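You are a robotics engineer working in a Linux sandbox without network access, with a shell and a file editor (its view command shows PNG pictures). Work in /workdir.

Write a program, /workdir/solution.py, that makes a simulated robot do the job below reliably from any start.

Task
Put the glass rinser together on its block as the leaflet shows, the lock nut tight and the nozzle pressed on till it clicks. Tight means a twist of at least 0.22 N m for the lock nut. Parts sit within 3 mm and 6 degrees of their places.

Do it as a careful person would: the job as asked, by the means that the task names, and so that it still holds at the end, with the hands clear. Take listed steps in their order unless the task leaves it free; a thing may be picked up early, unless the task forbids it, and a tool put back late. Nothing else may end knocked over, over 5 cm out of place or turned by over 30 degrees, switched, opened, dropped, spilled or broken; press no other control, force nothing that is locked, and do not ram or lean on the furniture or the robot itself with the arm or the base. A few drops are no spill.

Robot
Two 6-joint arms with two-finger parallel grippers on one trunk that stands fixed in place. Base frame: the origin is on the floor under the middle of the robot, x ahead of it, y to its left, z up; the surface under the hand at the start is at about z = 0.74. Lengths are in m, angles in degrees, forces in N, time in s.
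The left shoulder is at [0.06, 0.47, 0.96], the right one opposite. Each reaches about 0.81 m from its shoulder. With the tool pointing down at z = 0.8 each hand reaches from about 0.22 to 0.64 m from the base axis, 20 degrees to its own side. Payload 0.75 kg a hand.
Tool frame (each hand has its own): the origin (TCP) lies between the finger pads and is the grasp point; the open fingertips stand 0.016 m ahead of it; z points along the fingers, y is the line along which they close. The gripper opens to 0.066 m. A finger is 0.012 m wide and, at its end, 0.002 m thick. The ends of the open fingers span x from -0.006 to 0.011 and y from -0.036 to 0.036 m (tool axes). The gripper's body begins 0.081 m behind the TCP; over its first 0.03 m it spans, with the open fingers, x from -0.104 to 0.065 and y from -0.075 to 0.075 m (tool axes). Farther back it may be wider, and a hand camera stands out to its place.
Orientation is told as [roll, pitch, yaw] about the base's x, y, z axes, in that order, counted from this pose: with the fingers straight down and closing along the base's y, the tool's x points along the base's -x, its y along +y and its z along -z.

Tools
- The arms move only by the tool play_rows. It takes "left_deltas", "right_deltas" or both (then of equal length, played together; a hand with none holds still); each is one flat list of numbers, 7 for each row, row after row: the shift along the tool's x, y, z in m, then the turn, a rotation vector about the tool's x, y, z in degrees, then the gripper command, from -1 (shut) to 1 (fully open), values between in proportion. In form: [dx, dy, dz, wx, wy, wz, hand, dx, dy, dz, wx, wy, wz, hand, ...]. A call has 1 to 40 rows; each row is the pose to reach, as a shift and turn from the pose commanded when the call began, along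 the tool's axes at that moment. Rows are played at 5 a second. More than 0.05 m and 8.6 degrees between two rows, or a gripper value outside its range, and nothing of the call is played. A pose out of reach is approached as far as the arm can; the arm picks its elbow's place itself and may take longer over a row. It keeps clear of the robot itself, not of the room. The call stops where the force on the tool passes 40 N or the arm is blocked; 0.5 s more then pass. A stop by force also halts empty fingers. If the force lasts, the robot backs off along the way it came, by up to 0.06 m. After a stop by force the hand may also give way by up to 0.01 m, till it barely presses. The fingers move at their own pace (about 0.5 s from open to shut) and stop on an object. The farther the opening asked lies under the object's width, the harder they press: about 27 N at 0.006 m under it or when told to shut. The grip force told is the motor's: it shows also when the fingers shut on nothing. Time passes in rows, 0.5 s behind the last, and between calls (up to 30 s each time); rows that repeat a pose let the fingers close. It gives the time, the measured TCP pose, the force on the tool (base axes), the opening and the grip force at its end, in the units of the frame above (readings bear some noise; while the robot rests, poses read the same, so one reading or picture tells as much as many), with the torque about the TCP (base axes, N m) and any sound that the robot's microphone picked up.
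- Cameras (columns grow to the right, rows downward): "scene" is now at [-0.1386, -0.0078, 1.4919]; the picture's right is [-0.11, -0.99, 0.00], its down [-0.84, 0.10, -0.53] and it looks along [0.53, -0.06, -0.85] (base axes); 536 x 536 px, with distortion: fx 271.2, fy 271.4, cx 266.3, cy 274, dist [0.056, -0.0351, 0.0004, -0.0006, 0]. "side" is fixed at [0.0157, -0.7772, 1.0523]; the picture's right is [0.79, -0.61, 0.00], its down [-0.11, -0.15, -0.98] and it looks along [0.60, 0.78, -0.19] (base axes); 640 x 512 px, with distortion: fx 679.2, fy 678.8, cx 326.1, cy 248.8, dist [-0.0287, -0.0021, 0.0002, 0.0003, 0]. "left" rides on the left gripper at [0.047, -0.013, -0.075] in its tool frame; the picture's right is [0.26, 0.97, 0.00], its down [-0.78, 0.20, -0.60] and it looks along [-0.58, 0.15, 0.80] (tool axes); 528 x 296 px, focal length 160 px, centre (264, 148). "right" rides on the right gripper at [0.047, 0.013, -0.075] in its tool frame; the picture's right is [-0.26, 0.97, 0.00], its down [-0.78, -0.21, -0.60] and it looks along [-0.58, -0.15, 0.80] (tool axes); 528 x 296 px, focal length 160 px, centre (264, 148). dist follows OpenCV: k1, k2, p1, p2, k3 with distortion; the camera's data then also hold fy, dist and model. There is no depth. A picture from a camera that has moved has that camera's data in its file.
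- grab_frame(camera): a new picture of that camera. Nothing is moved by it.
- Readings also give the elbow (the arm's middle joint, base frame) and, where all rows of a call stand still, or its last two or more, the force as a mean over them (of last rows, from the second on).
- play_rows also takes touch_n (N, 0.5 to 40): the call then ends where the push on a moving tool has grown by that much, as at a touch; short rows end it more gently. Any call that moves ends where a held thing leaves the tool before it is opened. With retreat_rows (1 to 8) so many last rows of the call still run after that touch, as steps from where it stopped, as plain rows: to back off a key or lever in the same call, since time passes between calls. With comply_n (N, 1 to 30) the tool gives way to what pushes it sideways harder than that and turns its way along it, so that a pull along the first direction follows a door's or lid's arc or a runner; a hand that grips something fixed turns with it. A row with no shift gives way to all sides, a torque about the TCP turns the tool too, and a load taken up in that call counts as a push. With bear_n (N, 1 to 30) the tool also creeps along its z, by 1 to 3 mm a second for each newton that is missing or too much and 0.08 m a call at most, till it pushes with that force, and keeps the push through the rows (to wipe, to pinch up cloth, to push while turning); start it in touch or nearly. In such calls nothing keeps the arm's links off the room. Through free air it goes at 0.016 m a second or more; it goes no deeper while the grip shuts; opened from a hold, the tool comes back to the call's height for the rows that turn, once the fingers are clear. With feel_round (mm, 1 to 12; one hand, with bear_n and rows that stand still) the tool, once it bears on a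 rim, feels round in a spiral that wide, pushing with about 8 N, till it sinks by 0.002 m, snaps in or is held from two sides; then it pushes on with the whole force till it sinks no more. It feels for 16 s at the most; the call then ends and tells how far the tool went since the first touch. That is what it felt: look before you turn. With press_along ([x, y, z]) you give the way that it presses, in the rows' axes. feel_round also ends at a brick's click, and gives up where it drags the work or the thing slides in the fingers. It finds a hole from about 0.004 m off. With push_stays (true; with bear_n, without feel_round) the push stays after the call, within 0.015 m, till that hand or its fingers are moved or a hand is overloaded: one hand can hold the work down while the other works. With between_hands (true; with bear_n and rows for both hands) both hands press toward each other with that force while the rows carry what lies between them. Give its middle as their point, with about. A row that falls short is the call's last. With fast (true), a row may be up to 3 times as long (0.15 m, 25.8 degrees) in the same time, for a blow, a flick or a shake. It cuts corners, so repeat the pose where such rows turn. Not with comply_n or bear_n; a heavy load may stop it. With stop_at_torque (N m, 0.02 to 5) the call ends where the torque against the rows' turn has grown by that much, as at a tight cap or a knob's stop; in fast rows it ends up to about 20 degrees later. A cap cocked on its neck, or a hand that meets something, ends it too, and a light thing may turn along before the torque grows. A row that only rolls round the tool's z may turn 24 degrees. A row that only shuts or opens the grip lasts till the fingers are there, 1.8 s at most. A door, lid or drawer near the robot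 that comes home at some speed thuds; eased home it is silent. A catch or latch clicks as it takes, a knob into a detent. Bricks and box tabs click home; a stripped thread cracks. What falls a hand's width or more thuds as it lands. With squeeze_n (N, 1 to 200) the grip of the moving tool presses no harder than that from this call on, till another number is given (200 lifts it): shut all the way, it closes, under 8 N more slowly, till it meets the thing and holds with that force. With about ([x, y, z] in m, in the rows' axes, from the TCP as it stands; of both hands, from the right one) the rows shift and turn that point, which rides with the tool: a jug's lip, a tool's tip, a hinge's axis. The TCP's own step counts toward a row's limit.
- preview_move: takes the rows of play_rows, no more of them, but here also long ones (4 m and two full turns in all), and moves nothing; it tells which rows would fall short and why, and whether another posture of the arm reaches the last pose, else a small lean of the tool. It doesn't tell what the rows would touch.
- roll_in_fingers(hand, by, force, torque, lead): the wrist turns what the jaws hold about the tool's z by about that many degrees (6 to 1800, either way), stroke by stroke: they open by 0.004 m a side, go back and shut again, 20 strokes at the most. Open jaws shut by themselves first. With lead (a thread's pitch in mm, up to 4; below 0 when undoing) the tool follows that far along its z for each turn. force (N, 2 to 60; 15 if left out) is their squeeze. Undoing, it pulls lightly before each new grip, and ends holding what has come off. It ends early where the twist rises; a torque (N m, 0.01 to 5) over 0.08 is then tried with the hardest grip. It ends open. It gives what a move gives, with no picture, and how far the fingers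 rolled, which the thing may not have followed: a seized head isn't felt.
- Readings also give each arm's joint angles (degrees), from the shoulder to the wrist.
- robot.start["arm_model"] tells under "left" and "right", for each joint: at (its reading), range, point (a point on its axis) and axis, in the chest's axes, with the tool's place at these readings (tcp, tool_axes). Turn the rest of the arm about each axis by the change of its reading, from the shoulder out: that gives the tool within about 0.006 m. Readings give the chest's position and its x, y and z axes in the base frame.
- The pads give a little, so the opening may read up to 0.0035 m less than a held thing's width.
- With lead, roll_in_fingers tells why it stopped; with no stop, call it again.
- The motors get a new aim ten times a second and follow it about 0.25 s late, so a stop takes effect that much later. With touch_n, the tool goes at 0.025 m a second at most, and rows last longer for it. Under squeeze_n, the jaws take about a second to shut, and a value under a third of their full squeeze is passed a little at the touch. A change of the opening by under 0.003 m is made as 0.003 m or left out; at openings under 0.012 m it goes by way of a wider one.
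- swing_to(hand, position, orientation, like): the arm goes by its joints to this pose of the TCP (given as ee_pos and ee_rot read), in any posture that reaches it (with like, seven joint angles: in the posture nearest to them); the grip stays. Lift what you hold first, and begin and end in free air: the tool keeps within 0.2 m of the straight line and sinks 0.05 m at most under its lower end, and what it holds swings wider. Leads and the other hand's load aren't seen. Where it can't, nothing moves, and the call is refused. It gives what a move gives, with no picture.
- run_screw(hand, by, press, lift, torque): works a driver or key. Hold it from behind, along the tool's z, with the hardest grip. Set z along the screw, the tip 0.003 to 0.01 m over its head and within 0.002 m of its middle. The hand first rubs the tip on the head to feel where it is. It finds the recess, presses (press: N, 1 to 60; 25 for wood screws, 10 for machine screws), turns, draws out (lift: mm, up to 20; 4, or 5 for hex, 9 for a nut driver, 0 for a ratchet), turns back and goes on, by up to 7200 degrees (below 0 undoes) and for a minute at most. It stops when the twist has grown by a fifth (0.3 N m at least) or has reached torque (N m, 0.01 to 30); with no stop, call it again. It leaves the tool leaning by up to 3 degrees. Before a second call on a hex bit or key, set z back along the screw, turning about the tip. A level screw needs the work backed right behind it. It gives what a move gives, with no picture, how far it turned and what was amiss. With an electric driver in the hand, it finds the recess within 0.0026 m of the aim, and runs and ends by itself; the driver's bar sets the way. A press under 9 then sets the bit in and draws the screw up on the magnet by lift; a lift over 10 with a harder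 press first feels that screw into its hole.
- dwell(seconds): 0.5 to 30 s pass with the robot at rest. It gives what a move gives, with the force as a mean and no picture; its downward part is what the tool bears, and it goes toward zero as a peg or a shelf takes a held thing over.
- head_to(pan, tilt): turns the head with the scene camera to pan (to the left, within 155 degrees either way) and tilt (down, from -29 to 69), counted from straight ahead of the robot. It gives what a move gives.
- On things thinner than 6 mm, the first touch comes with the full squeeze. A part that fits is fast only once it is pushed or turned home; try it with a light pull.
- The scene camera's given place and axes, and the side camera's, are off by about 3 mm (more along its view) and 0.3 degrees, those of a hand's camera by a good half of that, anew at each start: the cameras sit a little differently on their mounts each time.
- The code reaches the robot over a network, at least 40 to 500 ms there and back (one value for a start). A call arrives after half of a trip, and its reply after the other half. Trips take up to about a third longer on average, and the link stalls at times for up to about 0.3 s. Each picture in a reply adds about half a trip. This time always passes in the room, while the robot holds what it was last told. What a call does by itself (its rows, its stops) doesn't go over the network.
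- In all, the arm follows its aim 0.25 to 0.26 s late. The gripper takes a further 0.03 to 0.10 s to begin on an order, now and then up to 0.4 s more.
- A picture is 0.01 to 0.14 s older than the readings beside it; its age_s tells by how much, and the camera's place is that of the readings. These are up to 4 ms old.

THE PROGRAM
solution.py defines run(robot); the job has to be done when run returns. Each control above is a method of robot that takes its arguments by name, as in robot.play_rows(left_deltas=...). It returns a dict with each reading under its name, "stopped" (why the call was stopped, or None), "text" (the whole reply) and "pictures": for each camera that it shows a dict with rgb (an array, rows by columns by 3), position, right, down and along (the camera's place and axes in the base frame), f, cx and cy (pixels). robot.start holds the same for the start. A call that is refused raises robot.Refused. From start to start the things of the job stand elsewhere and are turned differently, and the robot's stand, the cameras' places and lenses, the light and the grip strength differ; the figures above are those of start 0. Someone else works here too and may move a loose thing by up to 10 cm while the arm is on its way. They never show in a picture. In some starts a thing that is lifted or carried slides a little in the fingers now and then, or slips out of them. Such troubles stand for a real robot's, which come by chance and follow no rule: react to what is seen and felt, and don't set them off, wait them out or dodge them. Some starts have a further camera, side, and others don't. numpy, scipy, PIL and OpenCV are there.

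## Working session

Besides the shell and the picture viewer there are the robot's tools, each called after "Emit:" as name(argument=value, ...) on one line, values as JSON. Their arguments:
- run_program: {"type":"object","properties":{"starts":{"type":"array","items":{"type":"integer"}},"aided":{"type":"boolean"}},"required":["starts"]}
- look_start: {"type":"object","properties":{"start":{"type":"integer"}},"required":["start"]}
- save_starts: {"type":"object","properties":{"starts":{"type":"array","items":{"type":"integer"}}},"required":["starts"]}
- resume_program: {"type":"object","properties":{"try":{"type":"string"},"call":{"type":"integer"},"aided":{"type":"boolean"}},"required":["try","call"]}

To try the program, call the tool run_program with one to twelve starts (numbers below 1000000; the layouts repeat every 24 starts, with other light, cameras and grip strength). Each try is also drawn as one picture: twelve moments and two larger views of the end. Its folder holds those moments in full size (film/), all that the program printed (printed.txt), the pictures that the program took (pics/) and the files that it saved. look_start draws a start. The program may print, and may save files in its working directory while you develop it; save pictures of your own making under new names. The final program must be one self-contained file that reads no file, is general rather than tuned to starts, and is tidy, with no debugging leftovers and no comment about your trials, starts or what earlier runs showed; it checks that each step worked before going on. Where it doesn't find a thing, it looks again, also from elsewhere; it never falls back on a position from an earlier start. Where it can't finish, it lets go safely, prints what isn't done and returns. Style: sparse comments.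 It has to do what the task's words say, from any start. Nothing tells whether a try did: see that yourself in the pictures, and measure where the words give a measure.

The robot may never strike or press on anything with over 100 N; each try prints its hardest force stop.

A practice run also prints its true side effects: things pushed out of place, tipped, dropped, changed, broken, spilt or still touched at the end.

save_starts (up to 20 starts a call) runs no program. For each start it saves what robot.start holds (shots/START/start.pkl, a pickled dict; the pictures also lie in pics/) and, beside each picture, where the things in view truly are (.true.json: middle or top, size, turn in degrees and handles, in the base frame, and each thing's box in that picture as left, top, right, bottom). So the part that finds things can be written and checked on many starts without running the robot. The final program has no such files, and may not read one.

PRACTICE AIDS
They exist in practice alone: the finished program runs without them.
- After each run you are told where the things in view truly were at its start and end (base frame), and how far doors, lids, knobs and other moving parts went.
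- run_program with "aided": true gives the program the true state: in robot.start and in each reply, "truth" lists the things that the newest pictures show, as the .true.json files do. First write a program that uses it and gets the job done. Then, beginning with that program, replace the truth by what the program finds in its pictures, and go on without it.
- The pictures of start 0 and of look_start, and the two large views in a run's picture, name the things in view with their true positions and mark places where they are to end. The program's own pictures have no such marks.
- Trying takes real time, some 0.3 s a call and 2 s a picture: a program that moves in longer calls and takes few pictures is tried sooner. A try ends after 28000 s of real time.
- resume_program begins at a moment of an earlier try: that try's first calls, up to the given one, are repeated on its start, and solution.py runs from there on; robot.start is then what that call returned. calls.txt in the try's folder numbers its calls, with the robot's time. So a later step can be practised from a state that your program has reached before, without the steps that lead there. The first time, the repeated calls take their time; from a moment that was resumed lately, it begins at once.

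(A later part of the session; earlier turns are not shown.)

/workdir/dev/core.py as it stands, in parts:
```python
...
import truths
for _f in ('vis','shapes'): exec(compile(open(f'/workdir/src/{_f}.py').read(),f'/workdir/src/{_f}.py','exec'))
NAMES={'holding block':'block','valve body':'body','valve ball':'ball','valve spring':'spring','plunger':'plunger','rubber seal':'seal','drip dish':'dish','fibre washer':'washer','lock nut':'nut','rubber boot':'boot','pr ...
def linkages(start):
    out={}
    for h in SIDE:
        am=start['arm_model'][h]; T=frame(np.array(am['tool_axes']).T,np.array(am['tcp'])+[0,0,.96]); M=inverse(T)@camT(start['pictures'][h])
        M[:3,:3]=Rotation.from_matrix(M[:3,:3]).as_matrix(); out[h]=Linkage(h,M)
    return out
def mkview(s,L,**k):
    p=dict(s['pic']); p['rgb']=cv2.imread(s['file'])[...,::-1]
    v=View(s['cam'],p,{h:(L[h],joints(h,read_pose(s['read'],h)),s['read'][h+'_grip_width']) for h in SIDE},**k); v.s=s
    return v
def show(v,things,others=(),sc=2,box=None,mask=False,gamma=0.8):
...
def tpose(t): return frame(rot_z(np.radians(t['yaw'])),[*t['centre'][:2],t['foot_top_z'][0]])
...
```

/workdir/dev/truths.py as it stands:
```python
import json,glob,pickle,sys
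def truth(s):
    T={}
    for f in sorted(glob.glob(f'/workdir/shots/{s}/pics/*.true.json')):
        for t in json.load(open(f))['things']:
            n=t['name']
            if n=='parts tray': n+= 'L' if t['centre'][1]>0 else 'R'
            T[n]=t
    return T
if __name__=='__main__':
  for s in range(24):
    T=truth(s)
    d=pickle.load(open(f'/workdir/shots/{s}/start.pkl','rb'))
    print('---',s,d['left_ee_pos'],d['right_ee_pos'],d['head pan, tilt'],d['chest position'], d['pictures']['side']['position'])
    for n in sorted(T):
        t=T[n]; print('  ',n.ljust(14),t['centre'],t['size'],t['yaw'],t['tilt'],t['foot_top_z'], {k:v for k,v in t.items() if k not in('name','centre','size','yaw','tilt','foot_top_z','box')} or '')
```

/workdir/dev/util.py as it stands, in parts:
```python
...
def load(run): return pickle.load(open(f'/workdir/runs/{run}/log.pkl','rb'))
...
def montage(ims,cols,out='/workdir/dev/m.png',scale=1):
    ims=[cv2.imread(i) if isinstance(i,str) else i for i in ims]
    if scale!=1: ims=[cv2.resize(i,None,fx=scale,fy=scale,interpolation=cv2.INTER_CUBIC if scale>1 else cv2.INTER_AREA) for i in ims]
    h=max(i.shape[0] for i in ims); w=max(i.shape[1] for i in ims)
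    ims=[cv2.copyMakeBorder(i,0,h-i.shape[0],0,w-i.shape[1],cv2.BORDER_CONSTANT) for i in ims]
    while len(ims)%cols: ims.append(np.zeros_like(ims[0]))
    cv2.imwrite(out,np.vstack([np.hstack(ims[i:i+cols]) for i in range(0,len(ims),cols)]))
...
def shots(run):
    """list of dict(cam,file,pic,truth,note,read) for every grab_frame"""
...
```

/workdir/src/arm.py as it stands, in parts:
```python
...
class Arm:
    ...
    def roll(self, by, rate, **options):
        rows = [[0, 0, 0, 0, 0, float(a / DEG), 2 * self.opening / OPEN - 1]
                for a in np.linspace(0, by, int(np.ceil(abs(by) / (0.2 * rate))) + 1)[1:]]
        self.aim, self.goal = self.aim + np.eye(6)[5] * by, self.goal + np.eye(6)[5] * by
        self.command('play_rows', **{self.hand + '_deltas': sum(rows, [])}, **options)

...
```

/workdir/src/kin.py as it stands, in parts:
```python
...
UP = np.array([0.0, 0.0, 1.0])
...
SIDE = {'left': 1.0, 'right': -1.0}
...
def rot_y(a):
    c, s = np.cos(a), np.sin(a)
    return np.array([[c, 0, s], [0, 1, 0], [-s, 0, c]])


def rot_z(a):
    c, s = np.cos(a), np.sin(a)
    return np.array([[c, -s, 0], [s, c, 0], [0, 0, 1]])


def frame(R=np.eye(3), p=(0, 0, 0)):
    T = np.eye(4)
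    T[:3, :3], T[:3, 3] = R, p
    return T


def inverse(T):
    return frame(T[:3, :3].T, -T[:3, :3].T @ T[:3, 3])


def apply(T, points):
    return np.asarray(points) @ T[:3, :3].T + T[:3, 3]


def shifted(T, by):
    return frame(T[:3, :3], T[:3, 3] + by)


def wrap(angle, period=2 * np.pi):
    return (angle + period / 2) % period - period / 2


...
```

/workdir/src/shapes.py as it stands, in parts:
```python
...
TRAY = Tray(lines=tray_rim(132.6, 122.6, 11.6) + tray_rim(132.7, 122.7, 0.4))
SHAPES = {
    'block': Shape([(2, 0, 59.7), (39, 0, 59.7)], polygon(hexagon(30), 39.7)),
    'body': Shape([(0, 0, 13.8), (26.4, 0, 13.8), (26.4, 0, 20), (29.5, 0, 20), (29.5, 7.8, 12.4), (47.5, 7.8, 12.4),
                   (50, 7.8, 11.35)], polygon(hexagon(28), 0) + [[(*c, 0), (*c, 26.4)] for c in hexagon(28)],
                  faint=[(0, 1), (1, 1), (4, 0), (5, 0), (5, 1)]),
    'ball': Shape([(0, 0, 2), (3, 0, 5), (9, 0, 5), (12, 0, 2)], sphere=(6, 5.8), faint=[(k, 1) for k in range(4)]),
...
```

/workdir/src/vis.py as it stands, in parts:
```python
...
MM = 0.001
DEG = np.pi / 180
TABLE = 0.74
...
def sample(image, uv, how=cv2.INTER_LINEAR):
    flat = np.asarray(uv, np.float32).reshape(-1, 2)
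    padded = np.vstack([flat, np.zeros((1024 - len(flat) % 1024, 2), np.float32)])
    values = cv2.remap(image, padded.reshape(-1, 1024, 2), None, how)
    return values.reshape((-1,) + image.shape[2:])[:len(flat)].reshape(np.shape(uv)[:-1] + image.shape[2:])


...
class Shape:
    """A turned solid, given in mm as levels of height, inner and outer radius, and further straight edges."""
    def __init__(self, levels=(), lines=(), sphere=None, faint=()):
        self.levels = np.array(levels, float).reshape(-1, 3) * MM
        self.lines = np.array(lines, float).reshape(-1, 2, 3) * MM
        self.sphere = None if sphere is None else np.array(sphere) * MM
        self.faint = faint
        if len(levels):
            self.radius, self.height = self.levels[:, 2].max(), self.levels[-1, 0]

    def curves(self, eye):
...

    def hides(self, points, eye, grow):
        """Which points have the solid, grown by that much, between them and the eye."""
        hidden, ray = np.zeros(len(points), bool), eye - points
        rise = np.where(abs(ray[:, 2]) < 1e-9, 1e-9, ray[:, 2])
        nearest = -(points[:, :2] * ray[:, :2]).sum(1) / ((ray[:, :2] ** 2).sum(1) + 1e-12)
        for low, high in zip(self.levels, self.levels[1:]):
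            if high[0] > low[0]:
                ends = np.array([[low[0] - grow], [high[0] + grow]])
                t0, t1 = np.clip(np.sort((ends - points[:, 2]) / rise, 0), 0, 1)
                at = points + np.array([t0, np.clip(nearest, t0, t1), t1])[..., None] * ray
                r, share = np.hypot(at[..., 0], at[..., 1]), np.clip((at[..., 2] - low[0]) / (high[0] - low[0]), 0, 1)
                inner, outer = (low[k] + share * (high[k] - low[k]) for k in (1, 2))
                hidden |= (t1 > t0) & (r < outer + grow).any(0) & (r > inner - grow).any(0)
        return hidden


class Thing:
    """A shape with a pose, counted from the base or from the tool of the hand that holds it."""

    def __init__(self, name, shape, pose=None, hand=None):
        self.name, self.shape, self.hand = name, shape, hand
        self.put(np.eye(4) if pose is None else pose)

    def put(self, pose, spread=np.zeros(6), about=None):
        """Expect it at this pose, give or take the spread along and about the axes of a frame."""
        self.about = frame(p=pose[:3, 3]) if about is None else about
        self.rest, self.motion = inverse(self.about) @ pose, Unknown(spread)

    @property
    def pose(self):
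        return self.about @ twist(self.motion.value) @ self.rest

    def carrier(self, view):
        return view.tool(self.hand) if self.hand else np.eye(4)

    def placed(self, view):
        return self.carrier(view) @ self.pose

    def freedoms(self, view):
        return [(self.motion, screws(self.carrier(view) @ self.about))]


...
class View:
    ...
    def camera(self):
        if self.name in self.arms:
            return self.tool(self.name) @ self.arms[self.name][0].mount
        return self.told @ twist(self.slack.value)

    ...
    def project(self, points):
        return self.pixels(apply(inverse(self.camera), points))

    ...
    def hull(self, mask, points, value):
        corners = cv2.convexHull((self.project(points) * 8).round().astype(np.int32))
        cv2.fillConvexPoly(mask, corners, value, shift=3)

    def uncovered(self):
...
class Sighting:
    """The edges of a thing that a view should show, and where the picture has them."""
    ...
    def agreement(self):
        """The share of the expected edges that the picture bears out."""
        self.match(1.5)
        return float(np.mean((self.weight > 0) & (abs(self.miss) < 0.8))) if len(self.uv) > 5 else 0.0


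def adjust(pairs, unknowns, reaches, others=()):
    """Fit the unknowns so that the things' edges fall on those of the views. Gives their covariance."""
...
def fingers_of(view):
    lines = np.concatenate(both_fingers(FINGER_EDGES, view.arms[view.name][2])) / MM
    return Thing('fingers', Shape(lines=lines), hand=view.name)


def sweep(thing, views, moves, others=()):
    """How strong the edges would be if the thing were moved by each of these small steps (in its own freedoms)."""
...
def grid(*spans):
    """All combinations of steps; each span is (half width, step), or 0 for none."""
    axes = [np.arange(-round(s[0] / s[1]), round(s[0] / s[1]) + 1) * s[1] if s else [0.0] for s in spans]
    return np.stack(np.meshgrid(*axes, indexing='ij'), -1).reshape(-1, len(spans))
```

View /workdir/dev/m.png

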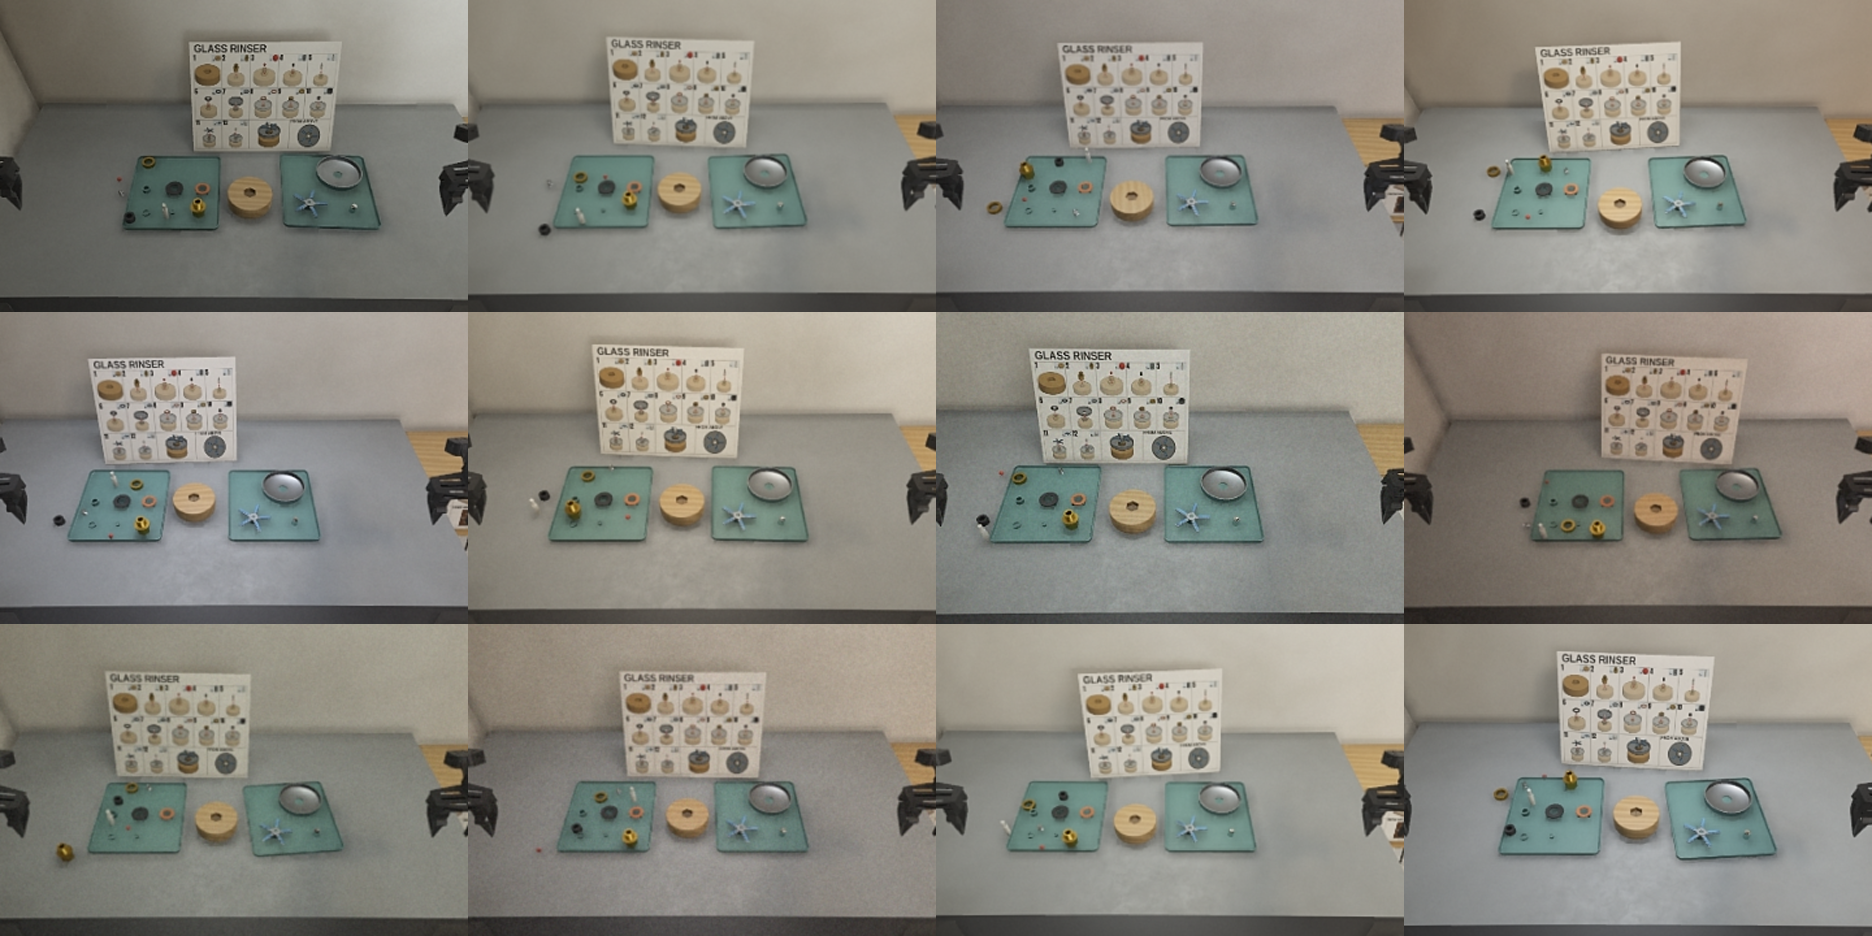

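View /workdir/dev/m1.png

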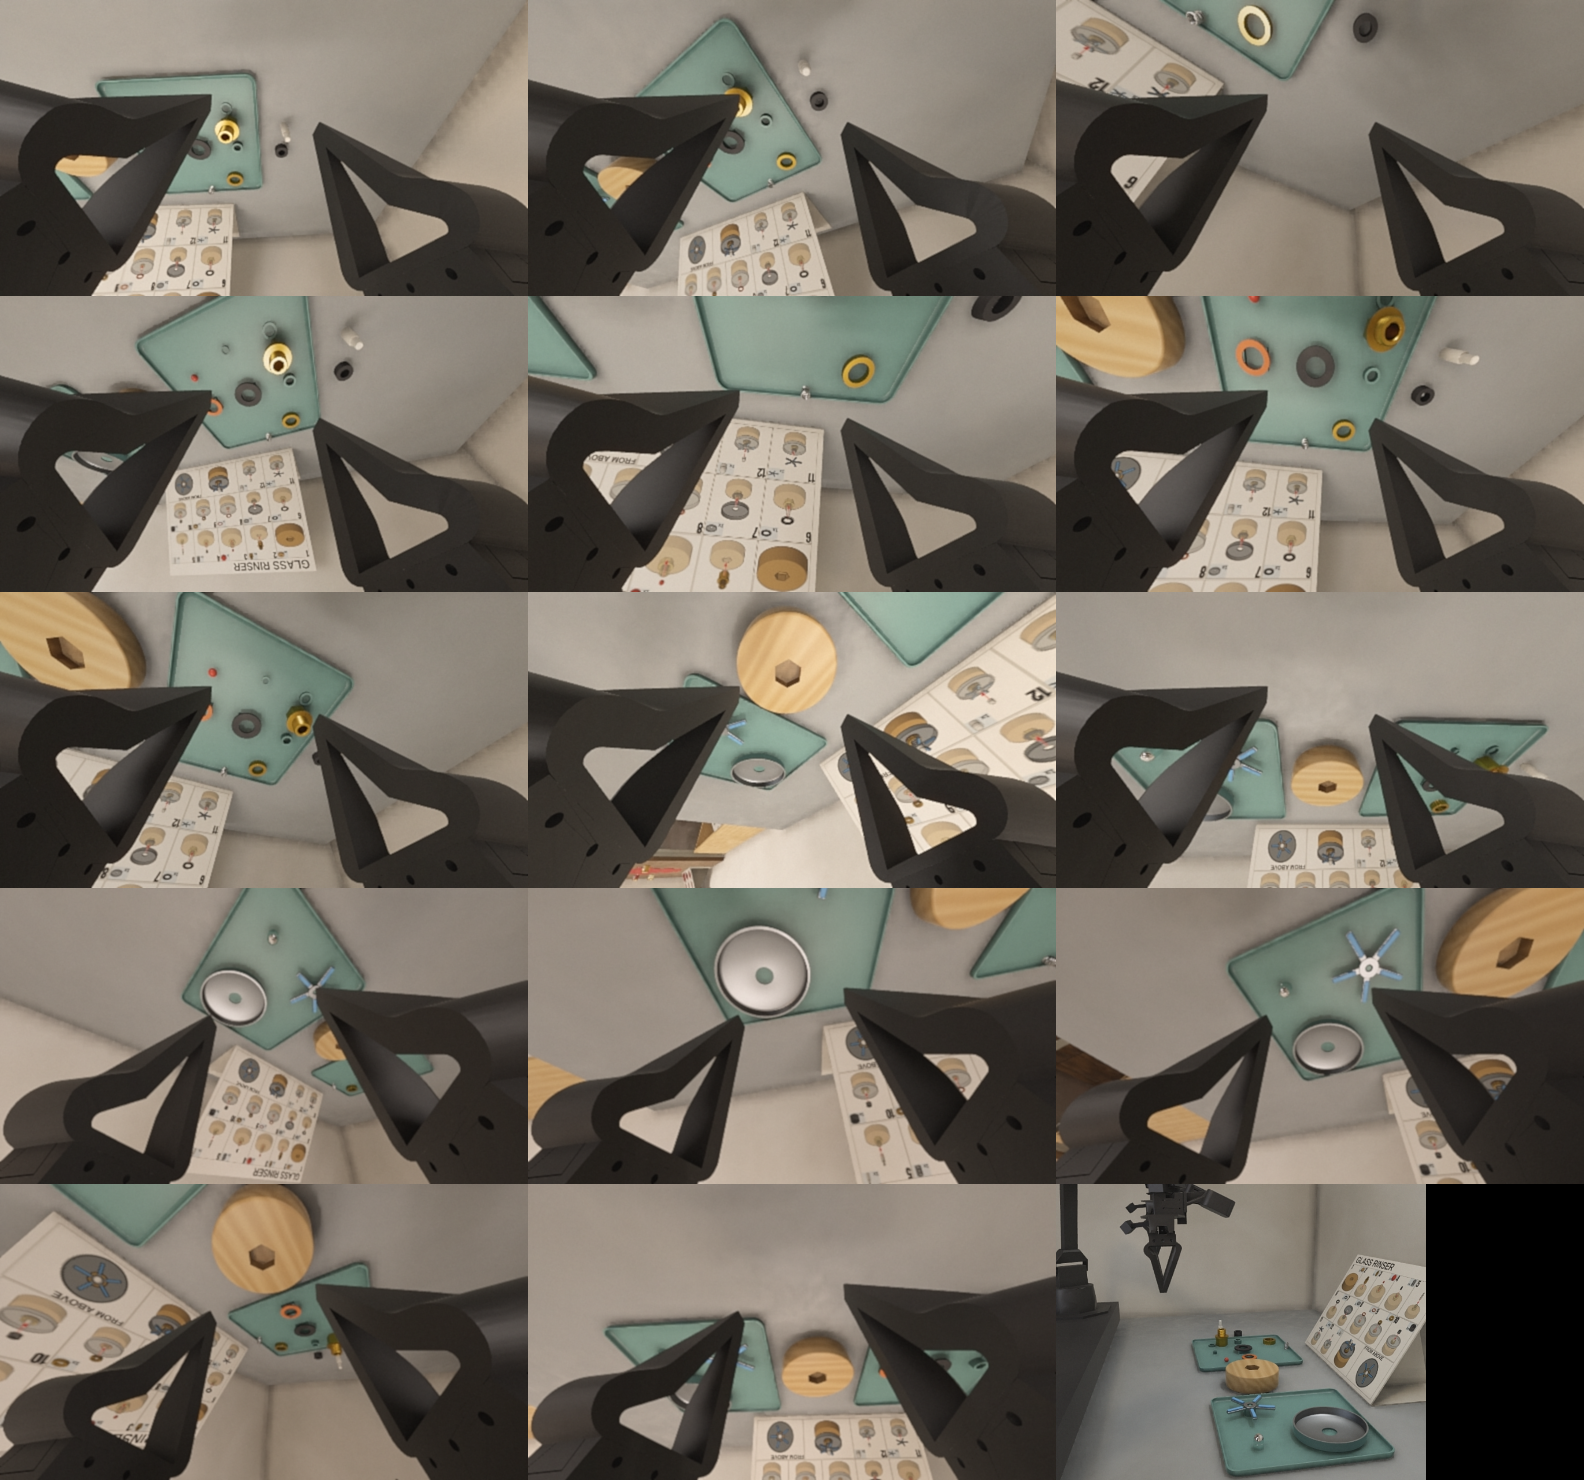

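```bash
cd /workdir/dev; cat >> core.py <<'E'
def truepose(n,t):
    if n[:4]=='tray': return frame(rot_z(np.radians(t['yaw']+90)),[*t['centre'][:2],.74])
    if t['tilt']>60 and n!='ball': return None
    return tpose(t)@frame(p=[-.0045*(n=='star'),0,0])
def survey(run):
    S=shots(run); L=linkages(load(run)[0][2]); TT={}
    for s in S: TT.update({NAMES.get(k,'leaflet'):v for k,v in s['truth'].items()})
    return L,[mkview(s,L,**(dict(slack=(3*MM,.3*DEG)) if s['cam']=='scene' else {})) for s in S],TT
def truecal(L,V,TT):
    T={n:Thing(n,SHAPES.get(n,TRAY),truepose(n,t)) for n,t in TT.items() if n!='leaflet' and truepose(n,t) is not None}
    for t in T.values(): t.put(t.pose,[.5*MM,.5*MM,0,0,0,.5*DEG])
    for h,l in L.items():
        vs=[v for v in V if v.name==h]
        adjust([(v,fingers_of(v)) for v in vs],[l.mount_error],(14,10,7,5,3,2,1.2))
        for v in vs: v.clear=v.uncovered()
        adjust([(v,T[n]) for v in vs for n in ('trayL','trayR','block')],[l.offsets,l.foot_error],(24,24,16,16,12,8,6,4),T.values())
    big=[T[n] for n in ('trayL','trayR','block','seal','washer','nut','dish','body','boot')]
    adjust([(v,t) for v in V for t in big],[u for l in L.values() for u in (l.offsets,l.foot_error)]+[t.motion for t in big]+[v.slack for v in V if v.name=='scene'],(6,4,3,2,1.5,1.2),T.values())
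    return T
E
cat > d4.py <<'E'
from core import *
D={}; ims=[]
for s in range(48,60):
    L,V,TT=survey(f'024_start{s}'); T=truecal(L,V,TT)
    pickle.dump({h:[l.offsets.value,l.foot_error.value,l.mount_error.value] for h,l in L.items()},open(f'../runs/024_start{s}/cal.pkl','wb'))
    print(s,*[np.degrees(l.offsets.value).round(1) for l in L.values()],(V[0].slack.value*np.r_[[1e3]*3,[57.3]*3]).round(1),np.mean([Sighting(v,T['trayL'],T.values()).agreement() for v in V]).round(2))
    G=grid((.06,.01),(.5,.01),0)+[.33,0,.74]; W={}
    for v in V:
        uv=v.project(G); ok=sample(v.clear,uv,0)>0
        if ok.sum()>100 and v.name not in W: w=np.median(sample(v.rgb,uv[ok]),0); W[v.name]=w/w.mean()
    for v in V:
        lg=np.log(v.rgb/W.get(v.name,1)+12); bg=np.median(lg.mean(2)[v.clear>0])
        ring_=lambda r,z,n=12:np.array([rot_z(k*2*np.pi/n)@[r,0,z] for k in range(n)])*MM
        P=dict(trayL=ring_(105,4),block=ring_(40,40),body=np.vstack([ring_(16,29),ring_(10,50),ring_(10,10)]),ball=ring_(2,6),spring=ring_(3,9),plunger=np.vstack([ring_(2,z,4) for z in(10,25,40,50)]),seal=ring_(19,4),washer=ring_(16.5,3),nut=ring_(15.5,10),boot=ring_(10,14),dish=ring_(40,4),star=np.vstack([ring_(r,6,5) for r in (25,40)]),nozzle=ring_(4,12))
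        for n,p in list(P.items())+[('table',G[::20])]:
            if n not in T and n!='table': continue
            uv=v.project(apply(T[n].pose,p) if n!='table' else p); uv=uv[sample(v.clear,uv,0)>0]
            if len(uv): c=sample(lg,uv); D.setdefault(n,[]).append(np.c_[c[:,0]-c[:,1],c[:,2]-c[:,1],c.mean(1)-bg,np.full(len(c),v.name=='scene')])
    if s<51:
        t=TT['leaflet']; P=frame(rot_z(np.radians(t['yaw']+90)),[*t['centre'][:2],.74]); c=[(-96,-210,0),(-96,210,0),(96,210,265),(96,-210,265)]
        lf=Thing('leaflet',Shape(lines=[[c[i],c[i-1]] for i in range(4)]),P); ims+=[show(V[0],[lf])[200:700,200:900],show(V[4],[lf])[92:,200:900]]
montage(ims,2,scale=.9)
ims=[]
for n,d in D.items():
    d=np.vstack(d); h=d[d[:,3]==0]; print(n.ljust(8),np.percentile(h[:,:3],[5,50,95],axis=0).T.round(2).tolist(),'scene',np.median(d[d[:,3]==1][:,:3],0).round(2))
E
time python3 d4.py
```

```text
48 [ 1.7 -0.3  0.5 -5.2 -0.2  0.4] [ 0.8  0.4 -0.2 -2.8  0.7 -1.3] [-0.8 -5.6  3.9 -0.2 -0.1 -0.2] 0.86
49 [-1.3 -0.2  0.4  3.5  1.3 -0.7] [-0.4  0.1 -0.   1.2  0.3 -4.4] [-1.3 -3.9 -0.8 -0.4 -0.  -0. ] 0.89
50 [ 0.3 -0.4 -0.4 -1.1  0.7 -1.7] [-0.2 -0.1 -0.2  0.9  0.7 -2.5] [ 0.1 -3.6  3.4 -0.4  0.2 -0.1] 0.81
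51 [-0.3 -0.5  0.1  0.6  2.8  1.2] [-0.3 -0.3  0.3  1.4 -1.5 -0.3] [-0.  -4.8  8.7 -0.2  0.1  0.1] 0.98
52 [ 0.8 -0.1 -0.2 -2.4 -0.5 -0. ] [ 0.9 -0.9  0.4 -4.  -0.   4.1] [-0.5 -7.   2.2 -0.4  0.1 -0.1] 0.79
53 [-0.6 -0.  -0.2  1.8  1.7  1.6] [ 0.6 -0.1 -1.1 -1.4  0.8  1.1] [-1.5 -3.8  2.8 -0.2  0.1 -0.2] 0.85
54 [-1.  -0.  -0.4  2.9  0.  -2.7] [-0.6 -0.1  0.4  1.9 -0.3  2.6] [-0.9 -4.2  2.7 -0.2  0.2 -0.1] 0.8
55 [ 0.5 -0.3 -0.1 -1.9  0.2  1.1] [-0.7  0.   0.2  2.3 -0.6 -2.6] [-2.9 -5.7  6.6 -0.5 -0.1  0. ] 0.96
56 [-1.2  0.  -0.1  3.6 -0.7  1. ] [ 0.8  0.2 -0.5 -3.2  0.   2.7] [-0.4 -6.   4.7 -0.2  0.1 -0.1] 0.89
57 [-0.2 -0.7 -0.2  0.5  1.2  5.3] [-0.2 -0.1 -0.3  0.7  1.2 -1.3] [-1.3 -2.2  2.8 -0.4 -0.  -0. ] 0.89
58 [-0.1  0.  -0.2  0.2  1.8  0.6] [ 0.3 -0.7 -0.3 -1.1 -0.3  2.4] [-0.3 -5.2  0.7 -0.5 -0.  -0.2] 0.93
59 [ 0.  -0.3  0.3 -0.1 -0.8  2.8] [-0.1 -0.5  0.3  1.5 -1.4 -0.5] [-2.5 -7.1  1.7 -0.4  0.3 -0.1] 0.88
trayL    [[-0.24, -0.2, -0.0], [-0.28, -0.02, -0.01], [-0.52, -0.06, 0.12]] scene [-0.22 -0.02 -0.04]
block    [[0.11, 0.15, 0.18], [-0.32, -0.27, -0.21], [-0.01, 0.08, 0.23]] scene [ 0.14 -0.25  0.21]
body     [[-0.03, 0.16, 0.27], [-0.92, -0.68, -0.17], [-0.98, -0.3, 0.43]] scene [ 0.14 -0.6  -0.29]
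ball     [[0.26, 0.64, 0.77], [-0.18, -0.12, -0.04], [-0.59, -0.29, -0.11]] scene [ 0.29 -0.07 -0.3 ]
spring   [[-0.07, -0.02, 0.01], [-0.04, -0.0, 0.03], [-0.64, -0.09, 0.31]] scene [-0.07 -0.01 -0.07]
plunger  [[-0.03, 0.01, 0.03], [-0.08, -0.04, -0.0], [-0.23, 0.09, 0.4]] scene [-0.01 -0.03  0.15]
seal     [[-0.08, 0.01, 0.03], [-0.03, 0.0, 0.03], [-0.83, -0.57, -0.46]] scene [-0.06 -0.01 -0.6 ]
washer   [[0.29, 0.39, 0.47], [-0.42, -0.35, -0.22], [-0.2, -0.06, 0.03]] scene [ 0.22 -0.18  0.01]
nut      [[0.05, 0.15, 0.22], [-0.8, -0.57, -0.22], [-0.67, -0.21, 0.42]] scene [ 0.08 -0.37 -0.31]
boot     [[-0.08, 0.01, 0.04], [-0.03, -0.0, 0.03], [-1.08, -0.7, -0.54]] scene [-0.   -0.   -0.76]
dish     [[-0.04, -0.01, 0.02], [-0.03, 0.01, 0.03], [-0.35, 0.01, 0.4]] scene [-0.01  0.01  0.  ]
star     [[-0.3, -0.26, -0.19], [0.13, 0.18, 0.21], [-0.2, 0.04, 0.14]] scene [-0.2   0.11  0.12]
nozzle   [[-0.18, -0.02, 0.06], [-0.08, -0.04, 0.01], [-0.45, -0.15, 0.23]] scene [-0.17 -0.03 -0.24]
table    [[-0.01, 0.0, 0.02], [-0.02, -0.0, 0.01], [-0.07, 0.02, 0.16]] scene [-0.    0.    0.13]
real	0m48.596s
user	0m48.631s
sys	0m0.152s
```

View /workdir/dev/m.png

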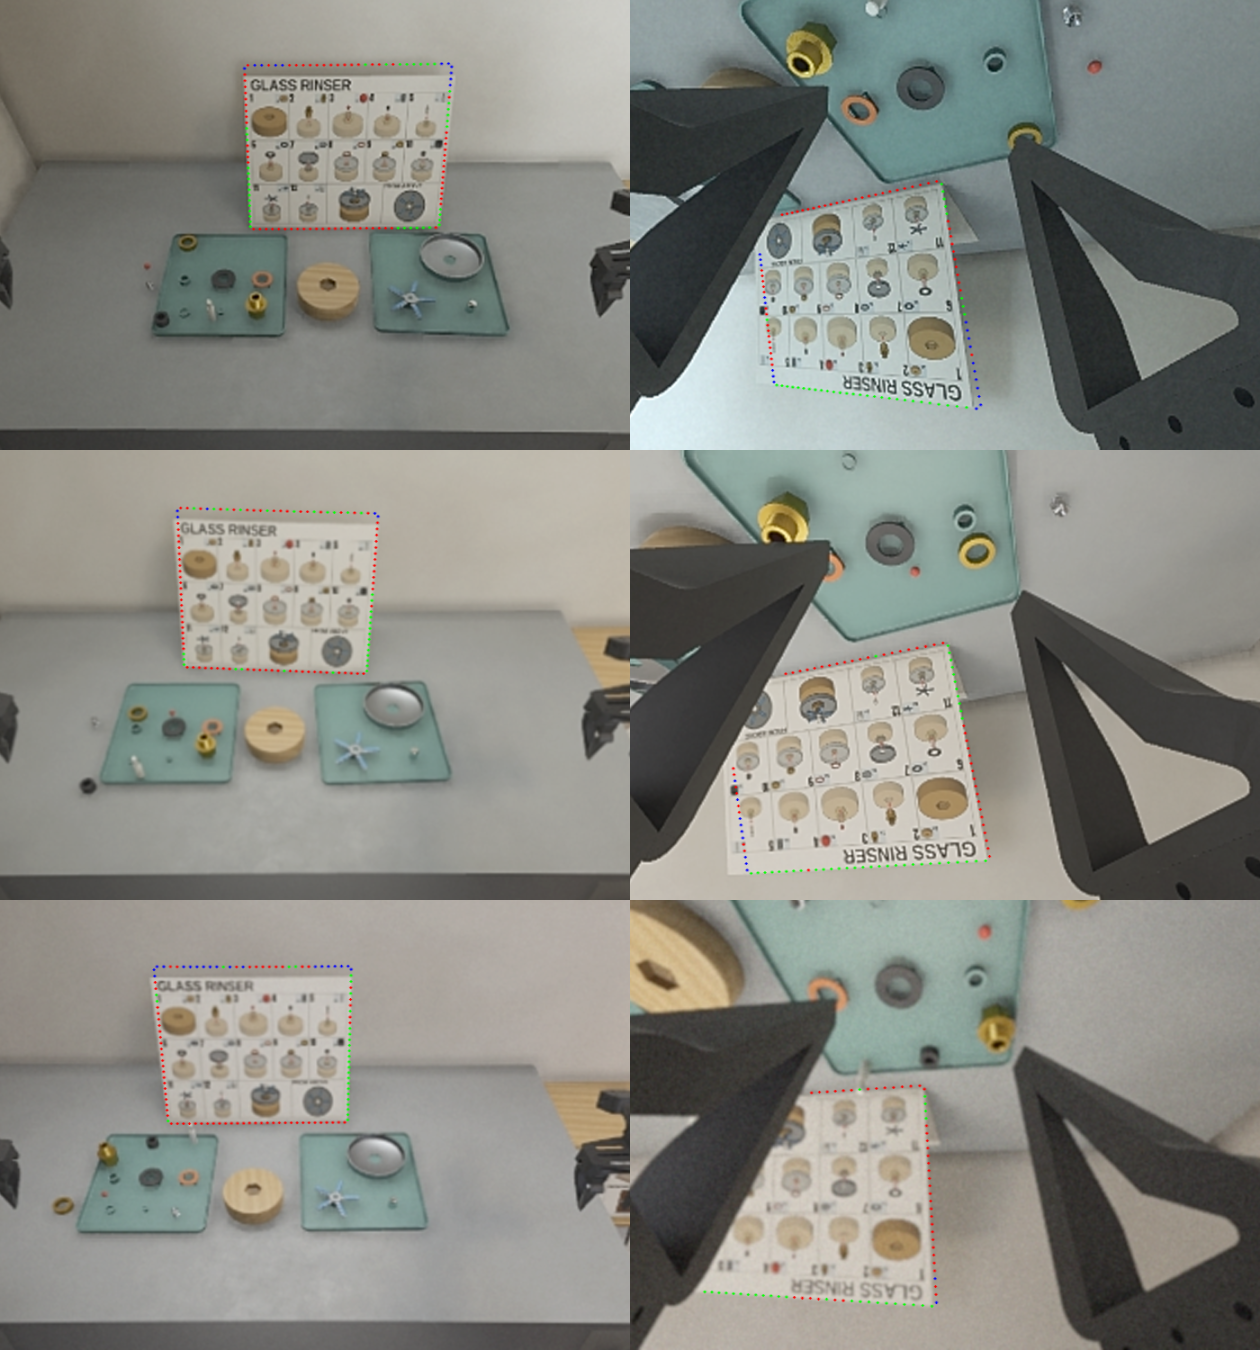

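```bash
cd /workdir/src; python3 - <<'E'
s=open('vis.py').read()
s=s.replace('''    def hides(self, points, eye, grow):''','''    def cloud(self, pitch, inward=0.0):
        """Points all over its outside, or that share of the way through its wall."""
        points = [np.linspace(a, b, int(np.linalg.norm(b - a) / pitch) + 2) for a, b in self.lines]
        for low, high in zip(self.levels, self.levels[1:]):
            count = int((high[0] - low[0]) / pitch) + 2
            for z, inner, outer in np.linspace(low, high, count):
                r = outer + (inner - outer) * inward
                t = np.linspace(0, 2 * np.pi, int(2 * np.pi * r / pitch) + 3, False)
                points.append(np.c_[r * np.cos(t), r * np.sin(t), np.full(len(t), z)])
        return np.vstack(points)

    def hides(self, points, eye, grow):''')
s=s.replace('''        if len(levels):
            self.radius, self.height = self.levels[:, 2].max(), self.levels[-1, 0]
''','''        self.skin = self.cloud(3 * MM)
        self.radius, self.height = np.linalg.norm(self.skin[:, :2], axis=1).max(), self.skin[:, 2].max()
''')
s=s.replace('''    def carrier(self, view):''','''    @property
    def middle(self):
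        return apply(self.pose, UP * self.shape.height / 2)

    def carrier(self, view):''')
open('vis.py','w').write(s)
s=open('shapes.py').read()
s=s.replace('''SHAPES = {''','''CARD = [(0, -210, 0), (0, 210, 0), (135, 210, 265), (135, -210, 265)]
LEAFLET = Shape(lines=list(zip(CARD, np.roll(CARD, 1, 0))))
SHAPES = {''')
open('shapes.py','w').write(s)
E
cat > search.py <<'E'

# ---------------------------------------------------------------- finding things
# Red and blue against green, as logarithms, and how far each may be off.
HUES = {'teal': (-0.2, -0.02, 0.1, 0.08), 'wood': (0.15, -0.27, 0.07, 0.11), 'brass': (0.15, -0.68, 0.16, 0.36),
        'orange': (0.39, -0.35, 0.14, 0.14), 'red': (0.62, -0.11, 0.28, 0.11), 'blue': (-0.25, 0.18, 0.14, 0.11),
        'black': (0, 0, 0.1, 0.1), 'white': (0, -0.03, 0.08, 0.1), 'steel': (0, 0, 0.09, 0.1)}
# In the order of search: what is found first is left out of account afterwards.
COLOURS = {'block': 'wood', 'dish': 'steel', 'star': 'blue', 'body': 'brass', 'nut': 'brass', 'washer': 'orange',
           'ball': 'red', 'seal': 'black', 'boot': 'black', 'plunger': 'white', 'nozzle': 'steel', 'spring': 'steel'}
LYING = {'body': (80,), 'spring': (90,), 'plunger': (90,), 'boot': (90,), 'nozzle': (90,)}
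SYMMETRY = {'block': 60, 'body': 60, 'star': 72}
PERCH = {'seal': 9 * MM, 'washer': 9 * MM, 'star': 12 * MM, 'ball': 8 * MM}
TRAY_CORNERS = np.array([(x * 0.1326, y * 0.1226, z) for x in (-1, 1) for y in (-1, 1) for z in (0, 0.012)])
BENCH = grid((0.25, 3 * MM), (0.66, 3 * MM), 0) + [0.5, 0, TABLE]


def upright(T):
    return T[2, 2] > 0.8


def heading(T):
    return np.arctan2(T[1, 0], T[0, 0])


def agreement(thing, views, others):
    sightings = [Sighting(view, thing, others) for view in views]
    return sum(s.agreement() * s.share for s in sightings) / (sum(s.share for s in sightings) + 0.1)


class Bench:
    """What is known of the things on the table."""

    def __init__(self):
        self.things, self.whites = {}, {}

    def __getitem__(self, name):
        return self.things[name]

    def __iter__(self):
        return iter(list(self.things.values()))

    @property
    def trays(self):
        return [thing for thing in self if thing.shape is TRAY]

    def floor(self, points, without):
        """The height of what a loose part would stand on at these places."""
        z = np.full(len(points), TABLE)
        for tray in self.trays:
            z[(abs(apply(inverse(tray.pose), points)) < [0.1326, 0.1226, 1]).all(1)] += 4 * MM
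        for name, top in (('block', 40 * MM), ('dish', 4 * MM)):
            if name in self.things and without not in (name, 'block') and not self[name].hand:
                foot = self[name].pose[:3, 3]
                z[np.linalg.norm((points - foot)[:, :2], axis=1) < 0.06] = foot[2] + top
        return z

    def hue(self, view, colour):
        if view.name not in self.whites:
            uv = view.project(BENCH[BENCH[:, 0] < 0.39][::7])
            white = np.median(sample(view.rgb, uv[sample(view.clear, uv, cv2.INTER_NEAREST) > 0]), 0)
            self.whites[view.name] = white / white.mean()
        r, g, b = np.log(view.rgb / self.whites[view.name] + 12).transpose(2, 0, 1)
        red, blue, red_spread, blue_spread = HUES[colour]
        return np.exp(-((r - g - red) / red_spread) ** 2 - ((b - g - blue) / blue_spread) ** 2)

    def likeness(self, view, colour):
        """For each pixel, how much it looks like a part of this colour."""
        like = self.hue(view, colour)
        if colour in ('black', 'white', 'steel'):
            light = np.log(view.rgb.mean(2) + 12)
            light = (light - np.median(light[view.clear > 0])) * view.clear
            if colour == 'black':
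                return like * np.clip(-5 * light - 1.3, 0, 1)
            light -= cv2.medianBlur(np.clip(light * 100 + 128, 0, 255).astype(np.uint8), 51) / np.float32(100) - 1.28
            contrast = np.clip(10 * np.maximum(light, -light * (1 if colour == 'steel' else 0.3)) - 0.3, 0, 1)
            on_tray = np.zeros_like(view.clear)
            for tray in self.trays:
                view.hull(on_tray, apply(tray.pose, TRAY.skin * 0.97), 1)
            like *= np.maximum(contrast, on_tray)
        return like

    def evidence(self, name, views, explained):
        """A function that tells for sets of points (set, point, 3) how much they have the part's colour."""
        colour, maps = COLOURS[name], []
        for view in views:
            free = np.ones_like(view.clear)
            for thing in explained:
                if thing.shape is not TRAY and (COLOURS.get(thing.name, colour) == colour or colour in ('white', 'steel')):
                    view.hull(free, apply(thing.placed(view), thing.shape.skin), 0)
            free = cv2.erode(free, np.ones((5, 5), np.uint8)) * view.clear
            maps.append(np.dstack([self.likeness(view, colour) * free, free]).astype(np.float32))

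        def weigh(points):
            total = np.zeros((len(points), 2))
            for view, both in zip(views, maps):
                far = np.linalg.norm(points[:, 0] - view.camera[:3, 3], axis=1)
                near = far < (0.45 if view.name in SIDE else 1.5)
                total[near] += sample(both, view.project(points[near])).mean(1)
            return total[:, 0] / (total[:, 1] + 0.5)
        return weigh

    def guesses(self, name, weigh):
        """The likeliest poses by colour, for each way that the part can rest."""
        shape = SHAPES[name]
        inside = shape.cloud(max(shape.radius, shape.height / 2) / 2.5, 0.5)
        for tilt in (0,) + LYING.get(name, ()):
            rest = frame(rot_y(tilt * DEG)) @ frame(p=-UP * shape.height / 2)
            rest[2, 3] = rest[2, 3] - apply(rest, shape.skin)[:, 2].min() if tilt else 0
            places = np.c_[BENCH[:, :2], self.floor(BENCH, name)]
            if name in PERCH:
                places = np.vstack([places, places[abs(places[:, 2] - TABLE - 4 * MM) < MM] + UP * PERCH[name]])
            rough = weigh(places[:, None] + apply(rest, inside[::len(inside) // 7]))
            places = places[np.argsort(-rough)[:800]]
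            yaws = range(0, 360, 15) if tilt else range(0, 72, 6) if name == 'star' else [0]
            rests = [frame(rot_z(yaw * DEG)) @ rest for yaw in yaws]
            merit = np.array([weigh(places[:, None] + apply(T, inside)) for T in rests])
            for _ in range(4):
                k, i = np.unravel_index(merit.argmax(), merit.shape)
                if merit[k, i] > 0.12:
                    yield shifted(rests[k], places[i])
                    if tilt:
                        yield shifted(rests[k - 12], places[i])
                merit[:, np.linalg.norm((places - places[i])[:, :2], axis=1) < max(shape.radius, 0.012)] = 0

    def fit(self, thing, views, span=4 * MM, rise=0.3 * MM, tilt=0.0):
        """Bring a thing from about its place onto its edges. Gives how well they agree."""
        spread = [3 * MM, 3 * MM, rise, tilt, tilt, 5 * DEG]
        thing.put(thing.pose, spread, frame(p=thing.middle))
        moves = grid((span, span / 7), (span, span / 7), 0, 0, 0, 0 if upright(thing.pose) else (12 * DEG, 4 * DEG))
        thing.motion.value = moves[sweep(thing, views, moves, self).argmax()]
        thing.put(thing.pose, spread, frame(p=thing.middle))
        adjust([(view, thing) for view in views], [thing.motion], (2, 1.5, 1.2), self)
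        return agreement(thing, views, self)

    def turn(self, thing, views):
        """Find which way a hexagon is turned."""
        tries = [Thing(thing.name, thing.shape, thing.pose @ frame(rot_z(a * DEG))) for a in range(-30, 30, 3)]
        others = [other for other in self if other is not thing]
        thing.put(max(tries, key=lambda t: sweep(t, views, np.zeros((1, 6)), others)[0]).pose)

    def find(self, name, views, explained):
        weigh, best = self.evidence(name, views, explained), (0.0, None)
        inside = SHAPES[name].cloud(4 * MM, 0.5)
        self.tried = []  # dev
        for pose in self.guesses(name, weigh):
            thing = Thing(name, SHAPES[name], pose)
            edges = self.fit(thing, views, max(4 * MM, thing.shape.radius / 5))
            if SYMMETRY.get(name) == 60:
                self.turn(thing, views)
                edges = self.fit(thing, views)
            colour = weigh(apply(thing.pose, inside)[None])[0]
            self.tried.append((edges, colour, thing))  # dev
            best = max(best, (edges ** 2 * colour, thing), key=lambda pair: pair[0])
        return best

    def lay_out(self, view):
        """Trays, leaflet and block, from the head's picture."""
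        self.things = {}
        cells = BENCH.reshape(len(np.unique(BENCH[:, 0])), -1, 3) + UP * 6 * MM
        teal = (cv2.blur(sample(self.hue(view, 'teal'), view.project(cells)), (3, 3)) > 0.4).astype(np.uint8)
        _, labels, stats, _ = cv2.connectedComponentsWithStats(cv2.morphologyEx(teal, cv2.MORPH_OPEN, np.ones((3, 3))))
        for label in 1 + np.flatnonzero(stats[1:, cv2.CC_STAT_AREA] > 2500):
            centre, _, angle = cv2.minAreaRect(cells[labels == label][:, :2].astype(np.float32))
            name = 'left tray' if centre[1] > 0 else 'right tray'
            self.things[name] = Thing(name, TRAY, frame(rot_z(wrap(angle, 90) * DEG), [*centre, TABLE]))
            self.fit(self[name], [view], 10 * MM)
        leaflet = Thing('leaflet', LEAFLET, frame(p=[0.72, 0, TABLE]))
        for moves in (grid((0.06, 5 * MM), (0.3, 5 * MM), 0, 0, 0, (10 * DEG, 2 * DEG)),) * 1:
            leaflet.motion.value = moves[sweep(leaflet, [view], moves).argmax()]
        self.fit(leaflet, [view])
        self.things['leaflet'] = leaflet
        merit, block = self.find('block', [view], self)
        if merit > 0.05:
            self.things['block'] = block
        return len(self.things) == 4
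E
cd ../dev; sed -i "s/for _f in ('vis','shapes')/for _f in ('vis','shapes','search')/" core.py; cat > d5.py <<'E'
from core import *
import time
ims=[]
for s in range(48,60):
    L,V,TT=survey(f'024_start{s}'); B=Bench(); t0=time.time(); ok=B.lay_out(V[0]); out=[]
    for n,k in (('left tray','trayL'),('right tray','trayR'),('block','block'),('leaflet','leaflet')):
        P=truepose('tray' if n=='leaflet' else k,TT[k])@frame(p=[-.0965*(n=='leaflet'),0,0]); out.append(np.r_[(B[n].pose-P)[:2,3]*1e3,wrap(heading(B[n].pose)-heading(P),np.pi/3)/DEG].round(1))
    print(s,ok,*out,[(round(e,2),round(c,2)) for e,c,_ in B.tried][:1],round(time.time()-t0,1))
E
python3 d5.py
```

```text
48 True [-3.3  0.7 -0.4] [ 4.  -5.3 -0.4] [-3.2 -3.4 16. ] [ 1.7 -3.7 -0.6] [(np.float64(0.86), np.float64(0.55))] 1.0
49 True [11.8 -1.8  0.6] [12.1  3.   0.3] [  4.4  -1.5 -17.2] [10.5 -2.5  0.3] [(np.float64(0.87), np.float64(0.52))] 0.8
50 True [11.8  1.8  0.1] [13.   0.5  0.1] [5.6 3.3 6.4] [13.4  2.   0.8] [(np.float64(0.43), np.float64(0.54))] 0.8
51 True [-3.8  7.6 -0.1] [ 7.8 -2.7  0. ] [-0.7  1.5  1. ] [7.1 1.8 1. ] [(np.float64(0.88), np.float64(0.3))] 0.8
52 True [7.2 3.3 0. ] [-2.   0.3 -0.1] [ -0.1   1.4 -11. ] [6.4 1.  0.7] [(np.float64(0.88), np.float64(0.52))] 0.9
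53 True [ 7.2  2.  -0.1] [ 7.5 -1.1 -0.4] [30.   2.7 -3. ] [ 5.2  0.9 -0.4] [(np.float64(0.47), np.float64(0.58))] 0.9
54 True [6.2 5.  0.4] [6.6 1.9 0.2] [-0.6  2.4 -3.6] [5.6 3.1 0.2] [(np.float64(0.84), np.float64(0.49))] 1.1
55 True [ 9.9  1.3 -0.1] [10.9 -9.5  0.4] [ 3.3 -4.6 14. ] [10.9 -3.3 -0. ] [(np.float64(0.83), np.float64(0.56))] 0.7
56 True [-4.7  0.2  0.1] [-5.   0.4 -0. ] [ 25.9   3.9 -13. ] [ 2.1  1.5 -0.1] [(np.float64(0.4), np.float64(0.6))] 0.9
57 True [13.1  2.8 -0.4] [13.6 -5.1 -0.1] [ 6.9 -1.4  2.9] [12.9  0.3 -0. ] [(np.float64(0.88), np.float64(0.54))] 0.8
58 True [ 4.1 -2.1 -0.4] [ 2.3 -1.6 -0.2] [ 5.3  0.4 -7.5] [ 9.9  0.5 -0.4] [(np.float64(0.39), np.float64(0.61))] 1.0
59 True [ 7.5  1.6 -0.2] [ 6.5  2.2 -0.1] [30.5  2.8  3. ] [6.  2.3 0.1] [(np.float64(0.46), np.float64(0.55))] 0.8
```

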